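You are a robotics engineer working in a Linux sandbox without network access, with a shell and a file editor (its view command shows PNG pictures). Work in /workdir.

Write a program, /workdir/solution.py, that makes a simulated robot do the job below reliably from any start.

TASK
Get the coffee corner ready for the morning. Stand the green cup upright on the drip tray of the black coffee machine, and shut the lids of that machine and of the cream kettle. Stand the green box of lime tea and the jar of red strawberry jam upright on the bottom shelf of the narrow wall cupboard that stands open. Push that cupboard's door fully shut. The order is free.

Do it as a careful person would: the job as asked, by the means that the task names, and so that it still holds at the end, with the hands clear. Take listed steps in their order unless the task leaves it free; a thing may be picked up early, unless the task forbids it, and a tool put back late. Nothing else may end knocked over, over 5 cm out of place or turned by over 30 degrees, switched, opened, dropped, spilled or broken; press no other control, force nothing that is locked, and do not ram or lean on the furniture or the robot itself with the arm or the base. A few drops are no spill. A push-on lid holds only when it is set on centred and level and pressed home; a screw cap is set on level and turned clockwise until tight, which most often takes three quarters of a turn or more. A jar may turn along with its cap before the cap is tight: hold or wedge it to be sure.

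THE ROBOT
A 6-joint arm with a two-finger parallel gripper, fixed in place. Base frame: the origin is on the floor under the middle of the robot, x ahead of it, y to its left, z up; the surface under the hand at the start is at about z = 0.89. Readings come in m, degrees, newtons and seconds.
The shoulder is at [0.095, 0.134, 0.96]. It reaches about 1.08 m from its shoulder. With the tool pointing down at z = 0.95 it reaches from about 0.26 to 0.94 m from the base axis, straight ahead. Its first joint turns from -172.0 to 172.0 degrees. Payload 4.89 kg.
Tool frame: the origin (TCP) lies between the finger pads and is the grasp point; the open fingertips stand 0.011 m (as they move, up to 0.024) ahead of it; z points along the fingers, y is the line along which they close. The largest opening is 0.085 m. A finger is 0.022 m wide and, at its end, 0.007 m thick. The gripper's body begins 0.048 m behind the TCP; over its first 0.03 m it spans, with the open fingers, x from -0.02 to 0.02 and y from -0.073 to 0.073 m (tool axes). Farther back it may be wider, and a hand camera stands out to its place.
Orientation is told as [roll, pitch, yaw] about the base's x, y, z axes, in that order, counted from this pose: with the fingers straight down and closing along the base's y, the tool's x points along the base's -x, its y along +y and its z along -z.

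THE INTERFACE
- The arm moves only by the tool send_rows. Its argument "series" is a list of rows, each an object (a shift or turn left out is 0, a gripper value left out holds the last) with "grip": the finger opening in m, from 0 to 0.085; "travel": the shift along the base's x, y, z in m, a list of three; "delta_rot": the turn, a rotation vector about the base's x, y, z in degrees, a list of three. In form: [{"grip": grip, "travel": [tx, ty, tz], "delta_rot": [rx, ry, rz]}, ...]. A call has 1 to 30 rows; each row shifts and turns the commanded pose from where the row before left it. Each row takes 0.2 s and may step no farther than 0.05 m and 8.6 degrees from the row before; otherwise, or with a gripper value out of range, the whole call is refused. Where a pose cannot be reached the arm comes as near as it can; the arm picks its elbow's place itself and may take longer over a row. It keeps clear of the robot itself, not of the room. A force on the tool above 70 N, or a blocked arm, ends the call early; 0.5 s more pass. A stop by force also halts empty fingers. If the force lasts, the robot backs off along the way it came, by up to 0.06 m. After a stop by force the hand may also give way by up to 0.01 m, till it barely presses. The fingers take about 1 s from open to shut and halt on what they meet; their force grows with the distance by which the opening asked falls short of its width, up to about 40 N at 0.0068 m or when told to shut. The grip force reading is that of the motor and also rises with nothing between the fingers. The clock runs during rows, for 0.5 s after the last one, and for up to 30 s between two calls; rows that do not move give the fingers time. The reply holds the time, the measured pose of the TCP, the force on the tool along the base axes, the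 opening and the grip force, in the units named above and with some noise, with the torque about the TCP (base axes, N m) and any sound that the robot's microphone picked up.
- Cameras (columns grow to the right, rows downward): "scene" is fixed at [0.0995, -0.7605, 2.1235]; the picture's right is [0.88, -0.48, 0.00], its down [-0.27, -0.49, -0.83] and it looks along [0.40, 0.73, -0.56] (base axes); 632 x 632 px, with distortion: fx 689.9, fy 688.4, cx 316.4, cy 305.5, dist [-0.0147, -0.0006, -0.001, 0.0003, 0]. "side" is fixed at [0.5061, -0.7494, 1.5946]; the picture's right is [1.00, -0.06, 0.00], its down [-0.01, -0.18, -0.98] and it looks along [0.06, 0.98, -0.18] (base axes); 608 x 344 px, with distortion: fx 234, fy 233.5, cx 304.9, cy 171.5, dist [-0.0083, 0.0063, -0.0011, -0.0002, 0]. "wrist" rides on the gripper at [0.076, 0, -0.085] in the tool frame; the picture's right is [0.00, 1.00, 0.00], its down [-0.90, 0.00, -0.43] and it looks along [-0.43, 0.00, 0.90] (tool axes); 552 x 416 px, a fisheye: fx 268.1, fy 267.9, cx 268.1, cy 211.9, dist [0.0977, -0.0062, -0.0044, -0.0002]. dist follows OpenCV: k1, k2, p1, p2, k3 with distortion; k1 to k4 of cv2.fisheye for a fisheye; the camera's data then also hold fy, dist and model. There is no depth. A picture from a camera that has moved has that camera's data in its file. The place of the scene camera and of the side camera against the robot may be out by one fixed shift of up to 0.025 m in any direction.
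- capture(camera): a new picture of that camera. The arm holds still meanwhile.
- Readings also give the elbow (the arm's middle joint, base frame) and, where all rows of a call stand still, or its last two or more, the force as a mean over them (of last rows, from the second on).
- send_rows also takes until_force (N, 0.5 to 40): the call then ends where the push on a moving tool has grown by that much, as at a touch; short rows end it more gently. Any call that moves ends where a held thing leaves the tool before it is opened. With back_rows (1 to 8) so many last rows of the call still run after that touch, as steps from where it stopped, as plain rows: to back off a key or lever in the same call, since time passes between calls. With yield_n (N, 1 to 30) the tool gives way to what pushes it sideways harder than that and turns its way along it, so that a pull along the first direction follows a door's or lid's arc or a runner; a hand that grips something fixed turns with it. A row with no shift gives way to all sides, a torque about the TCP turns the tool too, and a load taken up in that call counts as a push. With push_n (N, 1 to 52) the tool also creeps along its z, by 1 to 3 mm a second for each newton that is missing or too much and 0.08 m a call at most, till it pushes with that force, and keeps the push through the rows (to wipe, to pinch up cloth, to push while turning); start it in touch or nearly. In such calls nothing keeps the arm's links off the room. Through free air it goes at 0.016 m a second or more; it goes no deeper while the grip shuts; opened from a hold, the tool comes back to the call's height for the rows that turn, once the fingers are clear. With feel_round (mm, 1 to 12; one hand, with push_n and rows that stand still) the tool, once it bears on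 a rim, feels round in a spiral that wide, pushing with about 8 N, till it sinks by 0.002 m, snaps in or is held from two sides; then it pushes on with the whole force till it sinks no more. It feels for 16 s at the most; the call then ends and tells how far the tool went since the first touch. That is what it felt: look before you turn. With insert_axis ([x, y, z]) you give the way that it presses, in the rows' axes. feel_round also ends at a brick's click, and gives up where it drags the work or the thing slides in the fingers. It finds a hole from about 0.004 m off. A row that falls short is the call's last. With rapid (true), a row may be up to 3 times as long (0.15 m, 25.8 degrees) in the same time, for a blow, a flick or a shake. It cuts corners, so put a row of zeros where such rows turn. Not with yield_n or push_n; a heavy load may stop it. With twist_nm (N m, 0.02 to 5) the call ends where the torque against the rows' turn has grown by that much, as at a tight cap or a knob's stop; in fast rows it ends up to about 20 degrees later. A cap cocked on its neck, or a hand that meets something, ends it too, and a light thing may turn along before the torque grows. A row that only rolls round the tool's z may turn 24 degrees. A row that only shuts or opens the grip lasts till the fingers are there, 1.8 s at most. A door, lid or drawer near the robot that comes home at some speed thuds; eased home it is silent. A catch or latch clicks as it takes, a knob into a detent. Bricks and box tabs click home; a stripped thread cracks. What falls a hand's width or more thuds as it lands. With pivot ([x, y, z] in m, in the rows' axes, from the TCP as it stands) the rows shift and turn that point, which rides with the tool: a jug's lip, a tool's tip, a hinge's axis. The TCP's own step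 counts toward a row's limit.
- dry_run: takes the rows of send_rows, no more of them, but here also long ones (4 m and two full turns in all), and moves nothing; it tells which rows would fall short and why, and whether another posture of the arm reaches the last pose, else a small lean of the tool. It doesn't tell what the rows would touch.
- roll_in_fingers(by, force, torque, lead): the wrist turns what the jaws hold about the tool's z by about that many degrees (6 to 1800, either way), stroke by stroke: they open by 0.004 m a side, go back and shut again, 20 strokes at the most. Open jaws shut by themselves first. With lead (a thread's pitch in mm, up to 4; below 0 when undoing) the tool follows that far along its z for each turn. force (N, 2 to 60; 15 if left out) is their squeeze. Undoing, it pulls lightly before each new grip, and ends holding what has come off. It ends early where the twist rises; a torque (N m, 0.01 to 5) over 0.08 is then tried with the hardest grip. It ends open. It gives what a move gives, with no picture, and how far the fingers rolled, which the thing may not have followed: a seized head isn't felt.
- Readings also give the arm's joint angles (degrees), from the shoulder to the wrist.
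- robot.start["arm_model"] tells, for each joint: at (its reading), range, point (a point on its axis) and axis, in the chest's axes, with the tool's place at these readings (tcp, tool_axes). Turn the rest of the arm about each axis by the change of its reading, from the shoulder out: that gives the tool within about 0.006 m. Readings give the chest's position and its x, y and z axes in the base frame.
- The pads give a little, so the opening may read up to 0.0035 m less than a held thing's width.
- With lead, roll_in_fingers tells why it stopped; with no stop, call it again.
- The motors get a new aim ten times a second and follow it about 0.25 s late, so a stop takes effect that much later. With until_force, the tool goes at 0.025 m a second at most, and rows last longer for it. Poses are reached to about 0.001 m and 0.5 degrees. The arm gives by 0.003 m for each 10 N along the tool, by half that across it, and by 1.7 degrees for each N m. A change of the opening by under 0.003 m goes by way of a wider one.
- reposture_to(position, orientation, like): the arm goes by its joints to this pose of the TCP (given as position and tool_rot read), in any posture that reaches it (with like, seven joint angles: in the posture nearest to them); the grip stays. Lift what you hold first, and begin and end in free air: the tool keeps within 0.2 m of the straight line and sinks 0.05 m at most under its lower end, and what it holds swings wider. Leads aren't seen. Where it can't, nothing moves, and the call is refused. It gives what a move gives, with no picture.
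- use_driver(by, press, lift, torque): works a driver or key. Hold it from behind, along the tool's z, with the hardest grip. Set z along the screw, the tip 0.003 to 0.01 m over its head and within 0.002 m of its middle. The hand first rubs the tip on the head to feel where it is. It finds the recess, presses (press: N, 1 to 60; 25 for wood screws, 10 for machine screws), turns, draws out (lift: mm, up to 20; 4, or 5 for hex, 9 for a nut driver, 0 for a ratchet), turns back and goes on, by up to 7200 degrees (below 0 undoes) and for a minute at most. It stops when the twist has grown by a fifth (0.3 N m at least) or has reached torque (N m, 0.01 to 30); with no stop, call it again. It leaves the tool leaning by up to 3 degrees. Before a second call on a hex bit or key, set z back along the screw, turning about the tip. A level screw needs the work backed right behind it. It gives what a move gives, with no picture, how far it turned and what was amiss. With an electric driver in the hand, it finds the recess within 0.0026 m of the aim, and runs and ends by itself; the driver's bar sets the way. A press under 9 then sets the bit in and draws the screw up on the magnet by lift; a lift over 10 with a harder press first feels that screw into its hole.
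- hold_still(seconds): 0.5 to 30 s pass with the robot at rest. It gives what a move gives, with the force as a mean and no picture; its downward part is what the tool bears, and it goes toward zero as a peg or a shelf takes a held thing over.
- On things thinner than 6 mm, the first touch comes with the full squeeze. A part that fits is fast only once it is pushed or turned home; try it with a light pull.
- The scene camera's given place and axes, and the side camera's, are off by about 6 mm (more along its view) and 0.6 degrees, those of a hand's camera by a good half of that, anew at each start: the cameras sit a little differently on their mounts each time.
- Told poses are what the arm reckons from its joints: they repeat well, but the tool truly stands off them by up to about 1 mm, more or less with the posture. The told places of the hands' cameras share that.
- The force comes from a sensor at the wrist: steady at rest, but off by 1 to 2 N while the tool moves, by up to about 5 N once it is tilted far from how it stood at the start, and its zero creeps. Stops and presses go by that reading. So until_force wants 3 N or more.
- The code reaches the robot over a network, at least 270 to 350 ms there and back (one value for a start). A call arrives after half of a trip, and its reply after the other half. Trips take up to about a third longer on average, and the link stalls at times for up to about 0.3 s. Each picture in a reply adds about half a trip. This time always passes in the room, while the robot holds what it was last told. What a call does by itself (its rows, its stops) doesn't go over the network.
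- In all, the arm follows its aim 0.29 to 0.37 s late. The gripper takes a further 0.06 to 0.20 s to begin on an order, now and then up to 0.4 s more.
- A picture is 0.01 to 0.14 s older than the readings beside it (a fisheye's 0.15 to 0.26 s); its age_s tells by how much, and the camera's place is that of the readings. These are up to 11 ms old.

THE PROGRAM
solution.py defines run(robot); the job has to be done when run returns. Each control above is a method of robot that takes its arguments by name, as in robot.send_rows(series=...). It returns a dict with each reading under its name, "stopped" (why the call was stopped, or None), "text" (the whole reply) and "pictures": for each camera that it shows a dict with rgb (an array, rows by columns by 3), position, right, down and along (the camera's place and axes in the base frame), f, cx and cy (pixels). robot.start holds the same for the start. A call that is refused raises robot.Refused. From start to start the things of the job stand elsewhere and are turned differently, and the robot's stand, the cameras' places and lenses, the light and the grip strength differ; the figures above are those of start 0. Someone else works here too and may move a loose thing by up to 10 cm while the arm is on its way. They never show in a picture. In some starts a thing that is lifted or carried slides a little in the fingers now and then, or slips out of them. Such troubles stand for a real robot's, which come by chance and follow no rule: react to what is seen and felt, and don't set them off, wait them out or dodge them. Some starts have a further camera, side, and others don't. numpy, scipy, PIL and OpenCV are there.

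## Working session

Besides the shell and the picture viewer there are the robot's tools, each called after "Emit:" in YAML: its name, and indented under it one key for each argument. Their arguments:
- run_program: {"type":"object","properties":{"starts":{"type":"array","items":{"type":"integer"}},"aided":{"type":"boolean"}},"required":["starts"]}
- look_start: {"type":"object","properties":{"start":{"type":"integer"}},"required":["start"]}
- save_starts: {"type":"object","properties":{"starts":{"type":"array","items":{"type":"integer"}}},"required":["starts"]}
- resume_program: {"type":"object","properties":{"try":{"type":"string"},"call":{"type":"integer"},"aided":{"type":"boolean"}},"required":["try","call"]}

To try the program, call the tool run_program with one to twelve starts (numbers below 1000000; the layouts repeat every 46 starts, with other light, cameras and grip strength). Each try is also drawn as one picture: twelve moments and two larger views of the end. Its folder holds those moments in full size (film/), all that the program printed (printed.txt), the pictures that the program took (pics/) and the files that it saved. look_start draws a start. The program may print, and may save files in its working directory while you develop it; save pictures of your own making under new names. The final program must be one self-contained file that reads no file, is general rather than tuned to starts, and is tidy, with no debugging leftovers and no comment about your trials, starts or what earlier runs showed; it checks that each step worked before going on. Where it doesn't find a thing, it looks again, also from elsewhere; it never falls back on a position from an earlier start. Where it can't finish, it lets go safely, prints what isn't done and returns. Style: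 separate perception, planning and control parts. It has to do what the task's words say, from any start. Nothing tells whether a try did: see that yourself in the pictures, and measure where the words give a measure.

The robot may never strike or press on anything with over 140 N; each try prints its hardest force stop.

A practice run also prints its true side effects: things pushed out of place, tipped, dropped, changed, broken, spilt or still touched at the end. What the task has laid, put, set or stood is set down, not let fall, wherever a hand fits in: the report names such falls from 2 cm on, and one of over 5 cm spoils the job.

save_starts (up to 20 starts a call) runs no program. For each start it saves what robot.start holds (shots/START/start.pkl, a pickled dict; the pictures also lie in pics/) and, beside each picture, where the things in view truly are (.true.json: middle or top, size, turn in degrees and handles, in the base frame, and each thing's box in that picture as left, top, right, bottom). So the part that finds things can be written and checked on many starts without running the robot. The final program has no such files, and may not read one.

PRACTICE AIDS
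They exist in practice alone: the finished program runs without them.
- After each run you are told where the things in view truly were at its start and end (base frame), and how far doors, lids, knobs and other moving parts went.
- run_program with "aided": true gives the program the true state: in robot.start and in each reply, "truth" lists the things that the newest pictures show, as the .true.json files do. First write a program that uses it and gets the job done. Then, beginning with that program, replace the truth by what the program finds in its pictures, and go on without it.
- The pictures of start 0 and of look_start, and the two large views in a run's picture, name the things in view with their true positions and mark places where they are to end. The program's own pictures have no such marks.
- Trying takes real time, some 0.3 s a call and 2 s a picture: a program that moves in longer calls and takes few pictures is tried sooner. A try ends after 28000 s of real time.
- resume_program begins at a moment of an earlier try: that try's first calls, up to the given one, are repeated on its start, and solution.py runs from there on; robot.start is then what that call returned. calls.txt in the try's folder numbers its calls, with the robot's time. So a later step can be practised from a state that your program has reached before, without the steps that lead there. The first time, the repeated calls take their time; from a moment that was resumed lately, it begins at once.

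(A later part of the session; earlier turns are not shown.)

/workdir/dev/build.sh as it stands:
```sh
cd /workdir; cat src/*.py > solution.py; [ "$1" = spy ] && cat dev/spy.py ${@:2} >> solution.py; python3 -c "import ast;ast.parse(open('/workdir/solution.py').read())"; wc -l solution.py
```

```bash
cd /workdir; cat src/d_plan.py
```

```text
# ======================================================================================
# Planning
# ======================================================================================

SHOULDER = np.array([0.06, 0.0, 0.96])
UPPER_ARM, FOREARM, WRIST_OFFSET, WRIST_LINK, HAND_LENGTH = 0.425, 0.392, 0.134, 0.1, 0.242
JOINT_RANGE = np.array([(-165, 165), (-60, 100), (6, 163), (15, 271), (12, 147), (-172, 172)])
ROOM_PER_DEGREE = np.array([2, 2, 2, 4, 8, 3]) / 1000    # a joint's distance from its limit, as a clearance
STAND = [block((-0.14, 0.17), (-0.23, 0.13), (0, 0.8)), post(0.06, 0, 0.075, (0, 1.03)),
         post(-0.08, -0.2, 0.06, (0, 1.6)), post(-0.05, -0.21, 0.11, (1.5, 1.66))]
LEAST_ROOM, FAIR_ROOM, AMPLE_ROOM = 0.004, 0.011, 0.022
POSE_SCALE = np.array([1, 1, 1, 0.004, 0.004])      # metres that a unit of each pose part counts


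def solve_arm(poses):
    """Joint angles for the poses (elbow up), the slack that the joints have left, and
    spheres round the shoulder, the upper arm, the forearm and the wrist as (centres, radius)."""
    axes = tool_axes(poses)
    fingers = axes[..., 2]
    centre = poses[:, :3] - HAND_LENGTH * fingers - SHOULDER
    spread = norm(centre[:, :2])
    q1 = np.arctan2(centre[:, 1], centre[:, 0]) - np.arcsin(np.minimum(WRIST_OFFSET / spread, 1))
    out = np.c_[np.cos(q1), np.sin(q1), 0 * q1]
    side = np.cross(Z, out)
    q5 = np.arccos(np.clip(dot(fingers, side), -1, 1))
    dip = np.arctan2(-dot(fingers, out), -fingers[:, 2])
    link = out * np.cos(dip)[:, None] - Z * np.sin(dip)[:, None]
    wrist = centre - WRIST_LINK * link - WRIST_OFFSET * side
    q3 = np.arccos(np.clip((dot(wrist, wrist) - UPPER_ARM ** 2 - FOREARM ** 2) / (2 * UPPER_ARM * FOREARM), -1, 1))
    q2 = np.arctan2(dot(wrist, out), wrist[:, 2]) - np.arctan2(FOREARM * np.sin(q3), UPPER_ARM + FOREARM * np.cos(q3))
    q6 = np.arctan2(dot(axes[..., 0], np.cross(link, fingers)), -dot(axes[..., 0], link))
    joints = np.degrees(np.c_[q1, q2, q3, q2 + q3 - dip, q5, q6])
    middle = JOINT_RANGE.mean(1)
    joints = wrap(joints - middle) + middle
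    slack = (ROOM_PER_DEGREE * np.minimum(joints - JOINT_RANGE[:, 0], JOINT_RANGE[:, 1] - joints)).min(1)
    slack = np.minimum(slack, spread - WRIST_OFFSET - 0.03)

    def row(a, b, count):
        return SHOULDER + np.linspace(a, b, count, axis=1)

    elbow = UPPER_ARM * (out * np.sin(q2)[:, None] + Z * np.cos(q2)[:, None])
    knee = wrist + WRIST_OFFSET * side
    root = row(0.138 * side, 0.3 * elbow + 0.138 * side, 4)
    upper = np.hstack([row(0.45 * elbow + 0.138 * side, elbow + 0.138 * side, 4), row(elbow, elbow + 0.07 * side, 2)])
    fore = row(elbow + 0.007 * side, wrist + 0.007 * side, 9)
    joint = np.hstack([row(wrist - 0.01 * side, knee, 4), row(knee - 0.018 * link, knee + 0.05 * link, 2)])
    return joints, slack, [(root, 0.082), (upper, 0.066), (fore, 0.048), (joint, 0.044)]


def between(a, b, step=0.012):
    return np.linspace(a, b, int(norm((b - a) * POSE_SCALE) / step) + 2)


def along(corners, step=0.012):
    return np.vstack([between(a, b, step) for a, b in zip(corners, corners[1:])])


def unwound(pose):
    """The same pose, with the heading counted so that the last joint need not cross its gap."""
    first_joint = solve_arm(pose[None])[0][0, 0]
    return np.r_[pose[:3], first_joint + wrap(pose[3] - first_joint), pose[4]]


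class Space:
    """The room as the arm meets it with a certain opening and load (points in the tool frame)."""

    def __init__(self, solids, opening=OPEN, load=np.zeros((0, 3))):
        self.solids = solids + STAND
        self.hand = np.vstack([hand_spheres(opening), np.c_[load, np.zeros(len(load))]])

    def hand_points(self, poses):
        return poses[:, None, :3] + self.hand[:, :3] @ tool_axes(poses).transpose(0, 2, 1)

    def room(self, poses):
        """For each pose the least clearance, or the joints' slack where that is less."""
        shape, poses = np.shape(poses)[:-1], np.reshape(poses, (-1, 5))
        _, room, links = solve_arm(poses)
        hand = self.hand_points(poses)
        outer = self.hand[:, 2] > -0.13
        for centres, radius in links[:3]:
            gaps = norm(hand[:, outer, None] - centres[:, None]) - self.hand[outer, 3, None] - radius
            room = np.minimum(room, gaps.min((1, 2)))
        points = np.hstack([hand] + [centres for centres, _ in links[1:]])
        radii = np.concatenate([self.hand[:, 3]] + [np.full(c.shape[1], r) for c, r in links[1:]])
        for solid in self.solids:
            live = room > -0.03
            room[live] = np.minimum(room[live], (solid.distance(points[live]) - radii).min(1))
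        return room.reshape(shape)

    def route(self, start, goal):
        """Corner poses of a free way, or None. Near its ends it need be no roomier than they are."""
        ends = np.array([unwound(start), unwound(goal)])
        end_room = self.room(ends) - 0.003

        def free_part(a, b):
            poses = between(a, b)
            jumps = np.abs(np.diff(solve_arm(poses)[0], axis=0)).max(1) > 15
            wanted = (end_room + 0.12 * norm((poses[1:, None] - ends) * POSE_SCALE)).min(1)
            blocked = jumps | (self.room(poses[1:]) < np.minimum(wanted, margin))
            return poses[:np.argmax(np.r_[blocked, True]) + 1], not blocked.any()

        for margin in (AMPLE_ROOM, FAIR_ROOM) if end_room[1] > -0.002 else ():
            way = grow_trees(ends, free_part)
            if way:
                return straighten(way, lambda a, b: free_part(a, b)[1])
        return None


def grow_trees(ends, free_part):
    """Grows a tree of free straight moves from each end until the two meet."""
    if free_part(*ends)[1]:
        return list(ends)
    random = np.random.default_rng(0)
    trees = [[[ends[0]]], [[ends[1]]]]
    for attempt in range(250):
        play = np.array([0.2, 0.2, 0.2, 50, 40]) * min(1, 0.4 + attempt / 50)
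        aim = random.uniform(ends.min(0) - play, ends.max(0) + play)
        for tree in trees[::(-1) ** attempt]:
            way = min(tree, key=lambda way: norm((way[-1] - aim) * POSE_SCALE))
            part, arrived = free_part(way[-1], aim)
            aim = part[-1 if arrived else 2 * (len(part) - 1) // 3]
            tree.append(way if np.array_equal(aim, way[-1]) else way + [aim])
        if arrived:
            return trees[0][-1] + trees[1][-1][-2::-1]
    return None


def straighten(way, free):
    """Drops the corners that aren't needed and draws the others toward the straight line."""
    for share in (1, 1, 0.5, 1, 0.5, 0.25, 0.25, 1):
        for i in range(len(way) - 2, 0, -1):
            line = between(way[i - 1], way[i + 1])
            foot = line[np.argmin(norm((line - way[i]) * POSE_SCALE))]
            corner = way[i] + share * (foot - way[i])
            if free(way[i - 1], corner) and free(corner, way[i + 1]):
                way[i:i + 1] = [] if share == 1 else [corner]
    return way


# ---- Picking and placing -------------------------------------------------------------

STAND_OFF, LIFT, HOVER = 0.075, 0.03, 0.013
SIDE_PITCHES = {BOX: (18, 21, 24, 27, 30), JAR: (21, 23, 25, 27, 30), CUP: (30, 35, 40, 45)}
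STEEP_PITCHES = (90, 70, 55)
SYMMETRY = {BOX: 180, JAR: 30, CUP: 360}       # a turn after which the thing stands as before


@dataclass
class Spot:
    """A place for a thing's foot, and how far before it the thing is lined up on the level."""
    point: np.ndarray
    headings: np.ndarray
    run_in: float
    bonus: float = 0.0


@dataclass
class Transfer:
    kind: Kind
    grasp: np.ndarray
    spot: Spot
    room: float


def grasp_width(kind, hold):
    """The width between the jaws of a thing whose frame in the tool frame is `hold`."""
    return 2 * kind.body.rounding if kind.round else 2 * kind.body.half[np.argmax(np.abs(hold.axes[1]))]


def standing_grasp(kind, frame, heading, pitch):
    """Jaws on the flanks, as deep as the palm allows."""
    cos, sin = np.cos(np.radians(pitch)), np.sin(np.radians(pitch))
    if kind.round:
        short, height = 0.004 * cos, kind.height - (0.029 if kind is JAR else 0.022)
    else:
        short, height = 0.018 * cos, kind.height - 0.024 - 0.016 * cos ** 2
    return shifted(np.r_[frame.origin, heading, pitch], up=height, away=short + 0.004 * sin * cos)


def standing_grasps(kind, frame, pitches):
    headings = np.arange(0, 360, 10) if kind.round else frame.yaw + np.array([0, 180])
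    return [standing_grasp(kind, frame, heading, pitch) for heading, pitch in grid(headings, pitches)]


def lying_grasps(kind, frame):
    """Grasps from which a quarter turn about the jaws' line stands the thing up."""
    point = frame((0, 0, kind.height - 0.03))
    point[2] += 0.003 if kind.round else 0.012
    return [np.r_[point, bearing(frame.axes[:, 2]), pitch] for pitch in (125, 135, 145)]


def set_down_pose(hold, point, heading):
    """The pose that stands the held thing upright on a point."""
    up = hold.axes[:, 2]
    return pose_with(hold.origin, point, heading, np.degrees(np.arctan2(-up[2], -up[0])))


def settled(kind, frame, level):
    """The frame in which a thing that is let go comes to rest, standing or lying, at this level."""
    up = frame.axes[2]
    rest = Z if frame.tilt < 45 else up * (1, 1, 0)
    axes = frame.axes @ Rotation.align_vectors(up, rest)[0].as_matrix()
    return Frame((*frame.origin[:2], level - (kind.hull @ axes[2]).min()), axes)


def way_in(final, spot):
    """Line-up pose and hovering pose before a set-down."""
    return [shifted(final, up=HOVER + (0.006 if spot.run_in else 0.025), away=spot.run_in), shifted(final, up=HOVER)]


def way_out(final, spot):
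    if spot.run_in:
        return [final, shifted(final, up=0.012, away=0.05), shifted(final, up=0.02, away=spot.run_in)]
    return [final, shifted(final, back=STAND_OFF / 2), shifted(final, back=STAND_OFF)]


def grasp_rooms(scene, kind, grasps):
    """The room to reach each grasp and to lift from it. One like two that failed counts as a last resort."""
    space = Space(scene.solids(without=kind) + placed(kind.handle, scene.things[kind]))
    ways = [[shifted(grasp, back=back) for back in np.linspace(0, STAND_OFF, 4)] + [shifted(grasp, up=LIFT)]
            for grasp in grasps]
    failures = [sum(norm(wrap(grasp - other) * POSE_SCALE * (3, 3, 3, 1, 1)) < 0.1 for other in scene.failed_grasps)
                for grasp in grasps]
    return np.minimum(space.room(np.array(ways)).min(1), np.where(np.array(failures) < 2, np.inf, LEAST_ROOM))


def best_set_down(scene, kind, hold, spots):
    """The spot and heading that leave the most room."""
    solids = scene.solids(without=kind)
    options = [(spot, heading, set_down_pose(hold, spot.point, heading)) for spot in spots for heading in spot.headings]
    loaded = Space(solids, grasp_width(kind, hold), hold(kind.hull[kind.hull[:, 2] > 0]))
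    rooms = np.minimum(
        loaded.room(np.array([np.linspace(*way_in(final, spot), 4) for spot, _, final in options])).min(1),
        Space(solids).room(np.array([way_out(final, spot) for spot, _, final in options])).min(1))
    best = np.argmax(np.minimum(rooms, AMPLE_ROOM) + 0.01 * rooms + [spot.bonus for spot, _, _ in options])
    return options[best][0], options[best][1], rooms[best]


def grasp_merits(grasps, rooms):
    """Room counts up to a point; beyond it, grasps that point away from the robot are better."""
    grasps = np.array(grasps)
    return np.minimum(rooms, AMPLE_ROOM) - 3e-5 * np.abs(wrap(grasps[:, 3] - bearing(grasps)))


def best_transfer(scene, kind, grasps, spots):
    """The grasp and set-down whose tighter end has the most room, or None."""
    best, best_merit, set_downs = None, -np.inf, {}
    rooms = grasp_rooms(scene, kind, grasps)
    merits = grasp_merits(grasps, rooms)
    for i in [i for i in np.argsort(-merits) if rooms[i] >= LEAST_ROOM][:30]:
        hold = tool_frame(grasps[i]).inverse() @ scene.things[kind]
        key = i if kind.handle else grasps[i][4]
        if key not in set_downs:
            set_downs[key] = best_set_down(scene, kind, hold, spots)
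        spot, _, room = set_downs[key]
        merit = min(room, rooms[i], AMPLE_ROOM) + 0.3 * (merits[i] + min(room, AMPLE_ROOM))
        if room >= LEAST_ROOM and merit > best_merit:
            best, best_merit = Transfer(kind, grasps[i], spot, min(room, rooms[i])), merit
    return best


def is_home(scene, kind):
    """Whether the thing stands upright where the job wants it."""
    frame = scene.things.get(kind)
    if frame is None or frame.tilt > 8:
        return False
    if kind is CUP:
        return norm(scene.brewer.local(frame.origin) - (0, 0, TRAY_Z)) < 0.018
    x, y, z = scene.kitchen.local(frame(kind.hull)).T
    return abs(z.min() - SHELF_Z) < 0.01 and y.min() > 0.03 and -0.39 < x.min() and x.max() < 0


def home_spots(scene, kind):
    if kind is CUP:
        return [Spot(scene.brewer((0, 0, TRAY_Z)), scene.brewer.yaw + np.arange(10, 140, 10), 0.11)]
    first = not any(is_home(scene, other) for other in (BOX, JAR) if other is not kind)
    xs = (-0.175, -0.16, -0.145) if first else (-0.295, -0.285, -0.27, -0.25, -0.2, -0.15, -0.11)
    depth = 0.055 + kind.body.half[0]
    headings = scene.kitchen.yaw + np.arange(55, 105, 7)
    return [Spot(scene.kitchen((x, depth, SHELF_Z)), headings, 0.145, 0.2 * (x - xs[0]) * first) for x in xs]


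def counter_points(scene):
    return scene.kitchen(grid(np.arange(-0.52, -0.05, 0.05), (-0.19, -0.14, -0.09), [COUNTER_Z]))


def counter_spots(scene, near):
    return [Spot(point, np.arange(0, 360, 30), 0, -0.02 * norm(point - near)) for point in counter_points(scene)]


def plan_home(scene, kind):
    frame = scene.things[kind]
    if frame.tilt > 20:
        return None
    return best_transfer(scene, kind, standing_grasps(kind, frame, SIDE_PITCHES[kind]), home_spots(scene, kind))


def restand_transfer(scene, kind, grasps, rooms, target):
    """The first roomy transfer, else the roomiest, that stands the thing in the target frame."""
    options = []
    for grasp, room in zip(grasps, rooms):
        hold = tool_frame(grasp).inverse() @ scene.things[kind]
        twist = (tool_frame(set_down_pose(hold, target.origin, 0)) @ hold).yaw
        spot = Spot(target.origin, target.yaw - twist + np.arange(0, 360, SYMMETRY[kind]), 0)
        options.append(Transfer(kind, grasp, spot, min(room, best_set_down(scene, kind, hold, [spot])[2])))
        if options[-1].room >= min(room, AMPLE_ROOM):
            break
    return max(options, key=lambda option: option.room)


def plan_restand(scene, kind):
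    """A move to another place and turn on the counter, from where the thing can be taken home."""
    frame = scene.things[kind]
    grasps = np.array(lying_grasps(kind, frame) if frame.tilt > 20 else standing_grasps(kind, frame, STEEP_PITCHES))
    rooms = grasp_rooms(scene, kind, grasps)
    order = [i for i in np.argsort(-grasp_merits(grasps, rooms)) if rooms[i] >= LEAST_ROOM][:8]
    others = scene.solids(without=kind)[1:]
    targets = [Frame.level(*point, scene.kitchen.yaw + yaw)
               for point in counter_points(scene) for yaw in range(0, SYMMETRY[kind], 30)]
    targets = [t for t in targets if order and min(solid.distance(t(kind.hull)).min() for solid in others) > 0.025]
    targets.sort(key=lambda t: norm(t.origin - frame.origin) + 0.0005 * abs(wrap(t.yaw - frame.yaw, SYMMETRY[kind])))
    best = None
    for target in targets[:20] + targets[20::7]:
        move = restand_transfer(scene, kind, grasps[order], rooms[order], target)
        onward = move.room > (best.room if best else 0) and plan_home(scene.with_thing(kind, target), kind)
        if onward and move.room >= LEAST_ROOM and (best is None or onward.room > best.room):
            best = replace(move, room=min(move.room, onward.room))
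            if best.room >= min(FAIR_ROOM + 0.002, rooms[order[0]]):
                break
    return best


def plan_next_move(scene, kinds):
    """The next transfer for these things: straight home where there is fair room for that."""
    direct = [plan for plan in (plan_home(scene, kind) for kind in kinds) if plan]
    fair = [plan for plan in direct if plan.room >= FAIR_ROOM]
    if fair:
        return fair[0]
    best = max(direct, key=lambda plan: plan.room, default=None)
    for kind in kinds:
        plan = plan_restand(scene, kind)
        if plan and (best is None or plan.room > best.room + 0.003):
            return plan
    return best


def follow(scene, plan, before, most_shift):
    """The plan adjusted to a closer estimate of the thing's frame, or None if it no longer holds."""
    kind, now = plan.kind, scene.things[plan.kind]
    axis = 2 if now.tilt > 20 else 0
    twist = 0 if kind.round and now.tilt < 20 else wrap(bearing(now.axes[:, axis]) - bearing(before.axes[:, axis]))
    if norm(now.origin - before.origin) > most_shift or abs(twist) > 15:
        return None
    grasp = np.r_[now.origin + turn(Z, twist) @ (plan.grasp[:3] - before.origin), plan.grasp[3] + twist, plan.grasp[4]]
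    return best_transfer(scene, kind, [grasp], [plan.spot])


# ---- Looking -------------------------------------------------------------------------

CLEAR_SIGHT = np.array([-0.14, 0, 0.99])        # the hand camera's line of sight past the fingers


@dataclass
class Look:
    """A target in the kitchen frame, and the heading, pitch and distance from which it is best seen."""
    target: tuple
    heading: float
    pitch: float
    distance: float


AT_COUNTER = Look((-0.27, -0.17, 0.9), 90, 58, 0.4)
FROM_ABOVE = Look((-0.27, -0.15, 0.89), 85, 80, 0.39)
FROM_LEFT = Look((-0.3, -0.14, 0.9), 20, 55, 0.38)
FROM_RIGHT = Look((-0.35, -0.14, 0.9), 150, 60, 0.34)
AT_APPLIANCES = Look((-0.2, 0.08, 1.06), 90, 35, 0.42)
ALONG_APPLIANCES = Look((-0.25, 0.08, 1.1), 35, 30, 0.38)
AT_DOOR = Look((-0.2, -0.05, 1.42), 40, -15, 0.34)
AT_SHELF = Look((-0.22, 0.09, 1.53), 80, 20, 0.3)
SURVEY = (AT_COUNTER, FROM_ABOVE, AT_APPLIANCES, ALONG_APPLIANCES, AT_DOOR)
OVERVIEWS = (AT_COUNTER, FROM_ABOVE, FROM_RIGHT)
SEARCH = (FROM_ABOVE, FROM_LEFT, FROM_RIGHT, AT_APPLIANCES, AT_SHELF, AT_COUNTER)


def plan_look(space, kitchen, look, start):
    """A route to a pose with room from which the hand camera sees the target nearly as wished."""
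    changes = grid(range(-70, 71, 10), range(-30, 31, 10), (-0.08, -0.04, 0, 0.04, 0.08))
    changes = changes[np.argsort(norm(changes * (1, 1.3, 300)))]
    poses = np.array([pose_with(HAND_CAMERA + distance * CLEAR_SIGHT, kitchen(look.target), heading, pitch)
                      for heading, pitch, distance in changes + (kitchen.yaw + look.heading, look.pitch, look.distance)])
    routes = (space.route(start, pose) for pose in poses[space.room(poses) >= AMPLE_ROOM][:9:4])
    return next(filter(None, routes), None)


def plan_retreat(space, start):
    """A pose a little up or back from the start, by the roomiest straight way."""
    ways = ((0.1, 0), (0.09, 0.04), (0.06, 0.08), (0.015, 0.1), (0.02, 0.04), (0, 0))
    ends = [shifted(start, up=up, away=away) for up, away in ways]
    rooms = np.minimum(space.room(np.linspace(start, ends, 9)[1:]), FAIR_ROOM)
    return ends[np.argmax(rooms.min(0) + 0.1 * rooms.mean(0))]


# ---- Shutting flaps ------------------------------------------------------------------

@dataclass
class Stroke:
    """How the fingers push a flap: their opening, how far they reach in to it, and for each of two
    angles the fingertips' spot in its frame and the headings and pitches to try."""
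    opening: float
    reach_in: float
    angles: tuple
    spots: tuple
    headings: tuple
    pitches: tuple


STROKES = {
    BREWER_LID: [Stroke(0.0, 0.015, (75, 0), ((0.163, 0.03, 0), (0.125, 0.03, 0)),
                        ((70, 80, 90),) * 2, ((18, 21, 24), (45, 55)))],
    KETTLE_LID: [Stroke(0.05, 0.04, (75, 0), ((0.07, 0.01, 0),) * 2, ((82, 90), (90,)), ((35, 45), (50, 60)))],
    # The fingertips first swing the door round from below its lower edge, then push on its face.
    DOOR: [Stroke(0.0, 0.06, (90, 20), ((0.28, 0, 0.012), (0.22, 0, 0.012)),
                  (range(10, 61, 10), range(50, 101, 10)), ((-65, -60, -55), (-60, -55, -50))),
           Stroke(0.0, 0.05, (31, 0), ((0.24, 0, 0.03),) * 2, ((80, 90, 100), (60, 70, 80, 90)), ((-35, -25),) * 2)],
}
START_GAP, PRESS_GAP = 0.018, 0.008


def plan_stroke(scene, flap):
    """The next stroke, and its poses from a stand-off round the flap's arc to just short of its end."""
    angle = scene.angles[flap]
    stroke = next((stroke for stroke in STROKES[flap] if angle > stroke.angles[1] + 11), STROKES[flap][-1])
    options = grid(stroke.headings[0], stroke.pitches[0], stroke.headings[1], stroke.pitches[1])
    options[:, ::2] += getattr(scene, flap.owner).yaw
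    space = Space(scene.solids(without=flap), stroke.opening)
    tip = (0.011 + finger_advance(stroke.opening)) * Z

    def bearing_on(angle, gap):
        """Poses whose fingers stand off the flap by the gap, and the room that they leave."""
        share = np.interp(angle, stroke.angles[::-1], (0, 1))
        frame = scene.flap_frame(flap, angle)
        spot = frame(np.array([share, 1 - share]) @ stroke.spots)
        poses = np.array([pose_with(tip, spot, *(share * o[:2] + (1 - share) * o[2:])) for o in options])
        for _ in range(8):
            gaps = np.min([s.distance(space.hand_points(poses)) for s in placed(flap.solids, frame)], 0) - space.hand[:, 3]
            poses[:, :3] += np.outer(gap - gaps[:, :8].min(1), frame.axes[:, 1])
        only_fingers_bear = Space(placed(flap.solids, frame), stroke.opening).room(poses) > gap / 2 - 0.003
        return poses, np.where(only_fingers_bear, space.room(poses), 0)

    arc = np.linspace(angle, stroke.angles[1], 2 + int(abs(angle - stroke.angles[1]) / 6))
    steps = [bearing_on(angle, START_GAP)] + [bearing_on(a, 0) for a in arc[1:-1]] + [bearing_on(arc[-1], PRESS_GAP)]
    stand_offs = np.array([shifted(pose, back=stroke.reach_in) for pose in steps[0][0]])
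    steps.insert(0, (stand_offs, space.room(stand_offs)))
    ways, rooms = np.stack([poses for poses, _ in steps], 1), np.min([room for _, room in steps], 0)
    travel = np.array([np.abs(np.diff(solve_arm(way)[0], axis=0)).sum() for way in ways])
    best = np.argmax(np.minimum(rooms, AMPLE_ROOM + 0.008) - 1e-5 * travel)
    if rooms[best] < LEAST_ROOM:
        raise Failed("there is no room for the hand")
    return stroke, ways[best]
```

```bash
cd /workdir; cat dev/spy.py; cat dev/digest.sh; cat dev/final.py; bash dev/build.sh spy
```

```text
import pickle,sys,time
SPYNAMES={'coffee cup':CUP,'jam jar':JAR,'lime tea box':BOX}
SPYFLAPS={'coffee brewer lid':BREWER_LID,'kettle lid':KETTLE_LID,'narrow wall cupboard door':DOOR}
def _fr(f): return None if f is None else (f.origin,f.axes)
class Spy:
    def __init__(s,r):
        s.r=r;s.start=r.start;s.Refused=r.Refused;s.n=0;s.last=r.start;s.f=open('log.pkl','wb');s.t=open('calls.log','w');s.seen={};s.job=None;s.truth={}
    def keep(s,r,tag):
        j=s.job;sc=j.scene
        state=dict(mount=_fr(j.eyes.mount.frame@j.eyes.skew),lost=[k.name for k in j.lost],held=j.held and j.held.name,hold=_fr(j.hold))
        if sc: state.update(kitchen=_fr(sc.kitchen),brewer=_fr(sc.brewer),kettle=_fr(sc.kettle),angles={f.name:a for f,a in sc.angles.items()},things={k.name:_fr(f) for k,f in sc.things.items()})
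        for cam,p in r['pictures'].items():
            p=dict(p);p['rgb']=None
            pickle.dump(dict(n=s.n,tag=tag,cam=cam,pic=p,truth=r.get('truth'),state=state,reading={k:v for k,v in s.last.items() if k not in('pictures','truth')}),s.f);s.f.flush()
    def say(s,*a): print(*a,file=s.t,flush=True)
    def __getattr__(s,name):
        def call(**kw):
            r=getattr(s.r,name)(**kw);s.n+=1
            f=sys._getframe(1);names=[]
            while f and f.f_code.co_name not in('run','do'): names.append(f.f_code.co_name);f=f.f_back
            where='>'.join(n for n in names[::-1] if n[0]!='_' and n not in('bring_things_home','move','hand_view','travel','glide','view_from'))
            if name!='capture':
                s.last=r
                extra=[l for l in r['text'].split('\n') if l.split(':')[0] not in ('clock','position','tool_rot','wrist_force','moment','opening','grip_force','joint angles','elbow','chest position','chest axes','mean force',"joints allow a turn about the tool's z of") and not l.startswith('stopped')]
                a=Arm(s);a.reading=r;K=s.job.scene.kitchen if s.job.scene else Frame()
                s.say(f"  #{s.n} {r['clock']} {where} {len(kw.get('series',[]))}r K={K.local(r['position']).round(3)} h{wrap(a.pose[3]-K.yaw):.0f} p{a.pose[4]:.0f} F={r['wrist_force']} o={r['opening']} g={r['grip_force']} {('STOP '+r['stopped'].split(';')[0]) if r['stopped'] else ''} {extra or ''}")
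            else:
                s.keep(r,where);s.say(f"  #{s.n} capture {kw['camera']} {where}")
            s.truth={t['name']:t for t in r.get('truth') or []}
            for t in s.truth.values():
                if t['name'] in SPYNAMES:
                    a=Arm(s);a.reading=s.last;c=np.array(t['centre']);rel=a.frame.local(c)
                    if t['name'] in s.seen and norm(c-s.seen[t['name']][0])>0.004 and norm(rel-s.seen[t['name']][1])>0.004:
                        s.say('     TRUTH',t['name'],'moved',(c-s.seen[t['name']][0]).round(3),'in hand',rel.round(3),'was',s.seen[t['name']][1].round(3),'tilt',t['tilt'],'foot',t['foot_top_z'][0])
                    s.seen[t['name']]=c,rel
            return r
        return call
    def err(s,k,f):
        t=[t for n,t in s.truth.items() if SPYNAMES.get(n) is k]
        if not t or f is None: return ''
        t=t[0];d=f((0.0195*(k is CUP),0,k.height/2))-t['centre']
        return f" e{norm(d)*1000:.0f}"+('' if k is JAR else f"/{wrap(f.yaw-t['yaw'],180 if k is BOX else 360):.0f}d")+(' BIGERR' if norm(d)>0.012 else '')
_Job=Job
class Job(_Job):
    def __init__(j,robot): super().__init__(robot);robot.job=j;j.spy=robot
    def notice(j,view,expected=None):
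        t=time.process_time();super().notice(view,expected);K=j.scene.kitchen
        j.spy.say('   NOTICE',' | '.join(k.name[-3:]+('?' if k in j.lost else '')+(f" {K.local(f.origin).round(3)} y{wrap(f.yaw-K.yaw):.0f}{' LYING' if f.tilt>20 else ''}"+j.spy.err(k,f) if (f:=j.scene.things.get(k)) else '') for k in KINDS),f'{time.process_time()-t:.1f}s')
    def has_slid(j,*a):
        h=j.hold;r=super().has_slid(*a)
        j.spy.say('   HOLD',j.held.name,'SLID' if r else '',(j.hold.origin-h.origin).round(3),round((h.inverse()@j.hold).tilt,1),j.spy.err(j.held,j.arm.frame@j.hold));return r
    def inspect(j,look,*flaps):
        super().inspect(look,*flaps)
        for f in flaps: j.spy.say('   ANGLE',f.name,j.scene.angles[f],[t['now'] for n,t in j.spy.truth.items() if SPYFLAPS.get(n) is f])
    def survey(j):
        super().survey();sc=j.scene;K=sc.kitchen
        j.spy.say('SURVEY',K.origin.round(4),round(K.yaw,2),'brewer',K.local(sc.brewer.origin).round(4),round(sc.brewer.yaw-K.yaw,1),'kettle',K.local(sc.kettle.origin).round(4),round(sc.kettle.yaw-K.yaw,1),[int(a) for a in sc.angles.values()],'mount',round(j.eyes.mount.score,2),[t['pivot'] for n,t in j.spy.truth.items() if n=='narrow wall cupboard door'])
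    def move(j,p):
        K=j.scene.kitchen;j.spy.say('PLAN',p.kind.name,f'h{wrap(p.grasp[3]-K.yaw):.0f} p{p.grasp[4]:.0f}',K.local(p.spot.point).round(3),f'room {p.room*1000:.0f} cpu {time.process_time():.0f}');return super().move(p)
_run=run
def run(robot):
    global print
    np.set_printoptions(suppress=True,linewidth=200);spy=Spy(robot)
    import builtins
    def print(*a,**k):
        builtins.print(*a,**k)
        if 'file' not in k: spy.say('PRINT',*a)
    _run(spy);spy.say('cpu',round(time.process_time()))
for r in "$@"; do echo "== $r"; grep -h "^PLAN\|^PRINT\|^SURVEY\|SLID\|TRUTH\|ANGLE\|^cpu\|heard: [^c]\|STOP" $r/calls.log | grep -v "feel.*STOP.*as much as\|ANGLE.* 0 \[-\?0.0\]\|ANGLE.* 2[1-4] \[22" | cut -c1-190; echo "bigerr $(grep -c BIGERR $r/calls.log) lost $(grep -c 'NOTICE.*?' $r/calls.log)"; done
from common import *
for run in sys.argv[1:]:
    T=true_scene(int(run.split('start')[1]));last={}
    with open(run+'/log.pkl','rb') as f:
        try:
            while True:
                e=pickle.load(f);T=truth_at(e,T);last.update({t['name']:t for t in e['truth'] or []})
        except EOFError: pass
    print(run[5:],*[f"{k.name[-3:]} {(T.brewer if k is CUP else T.kitchen).local(T.things[k].origin)} t{last[NAMES[k]]['tilt']}" for k in KINDS],'gap',round(BOX.body.placed(T.things[BOX]).distance(T.things[JAR](JAR.hull)).min(),3),list(T.angles.values()))
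1767 solution.py
```

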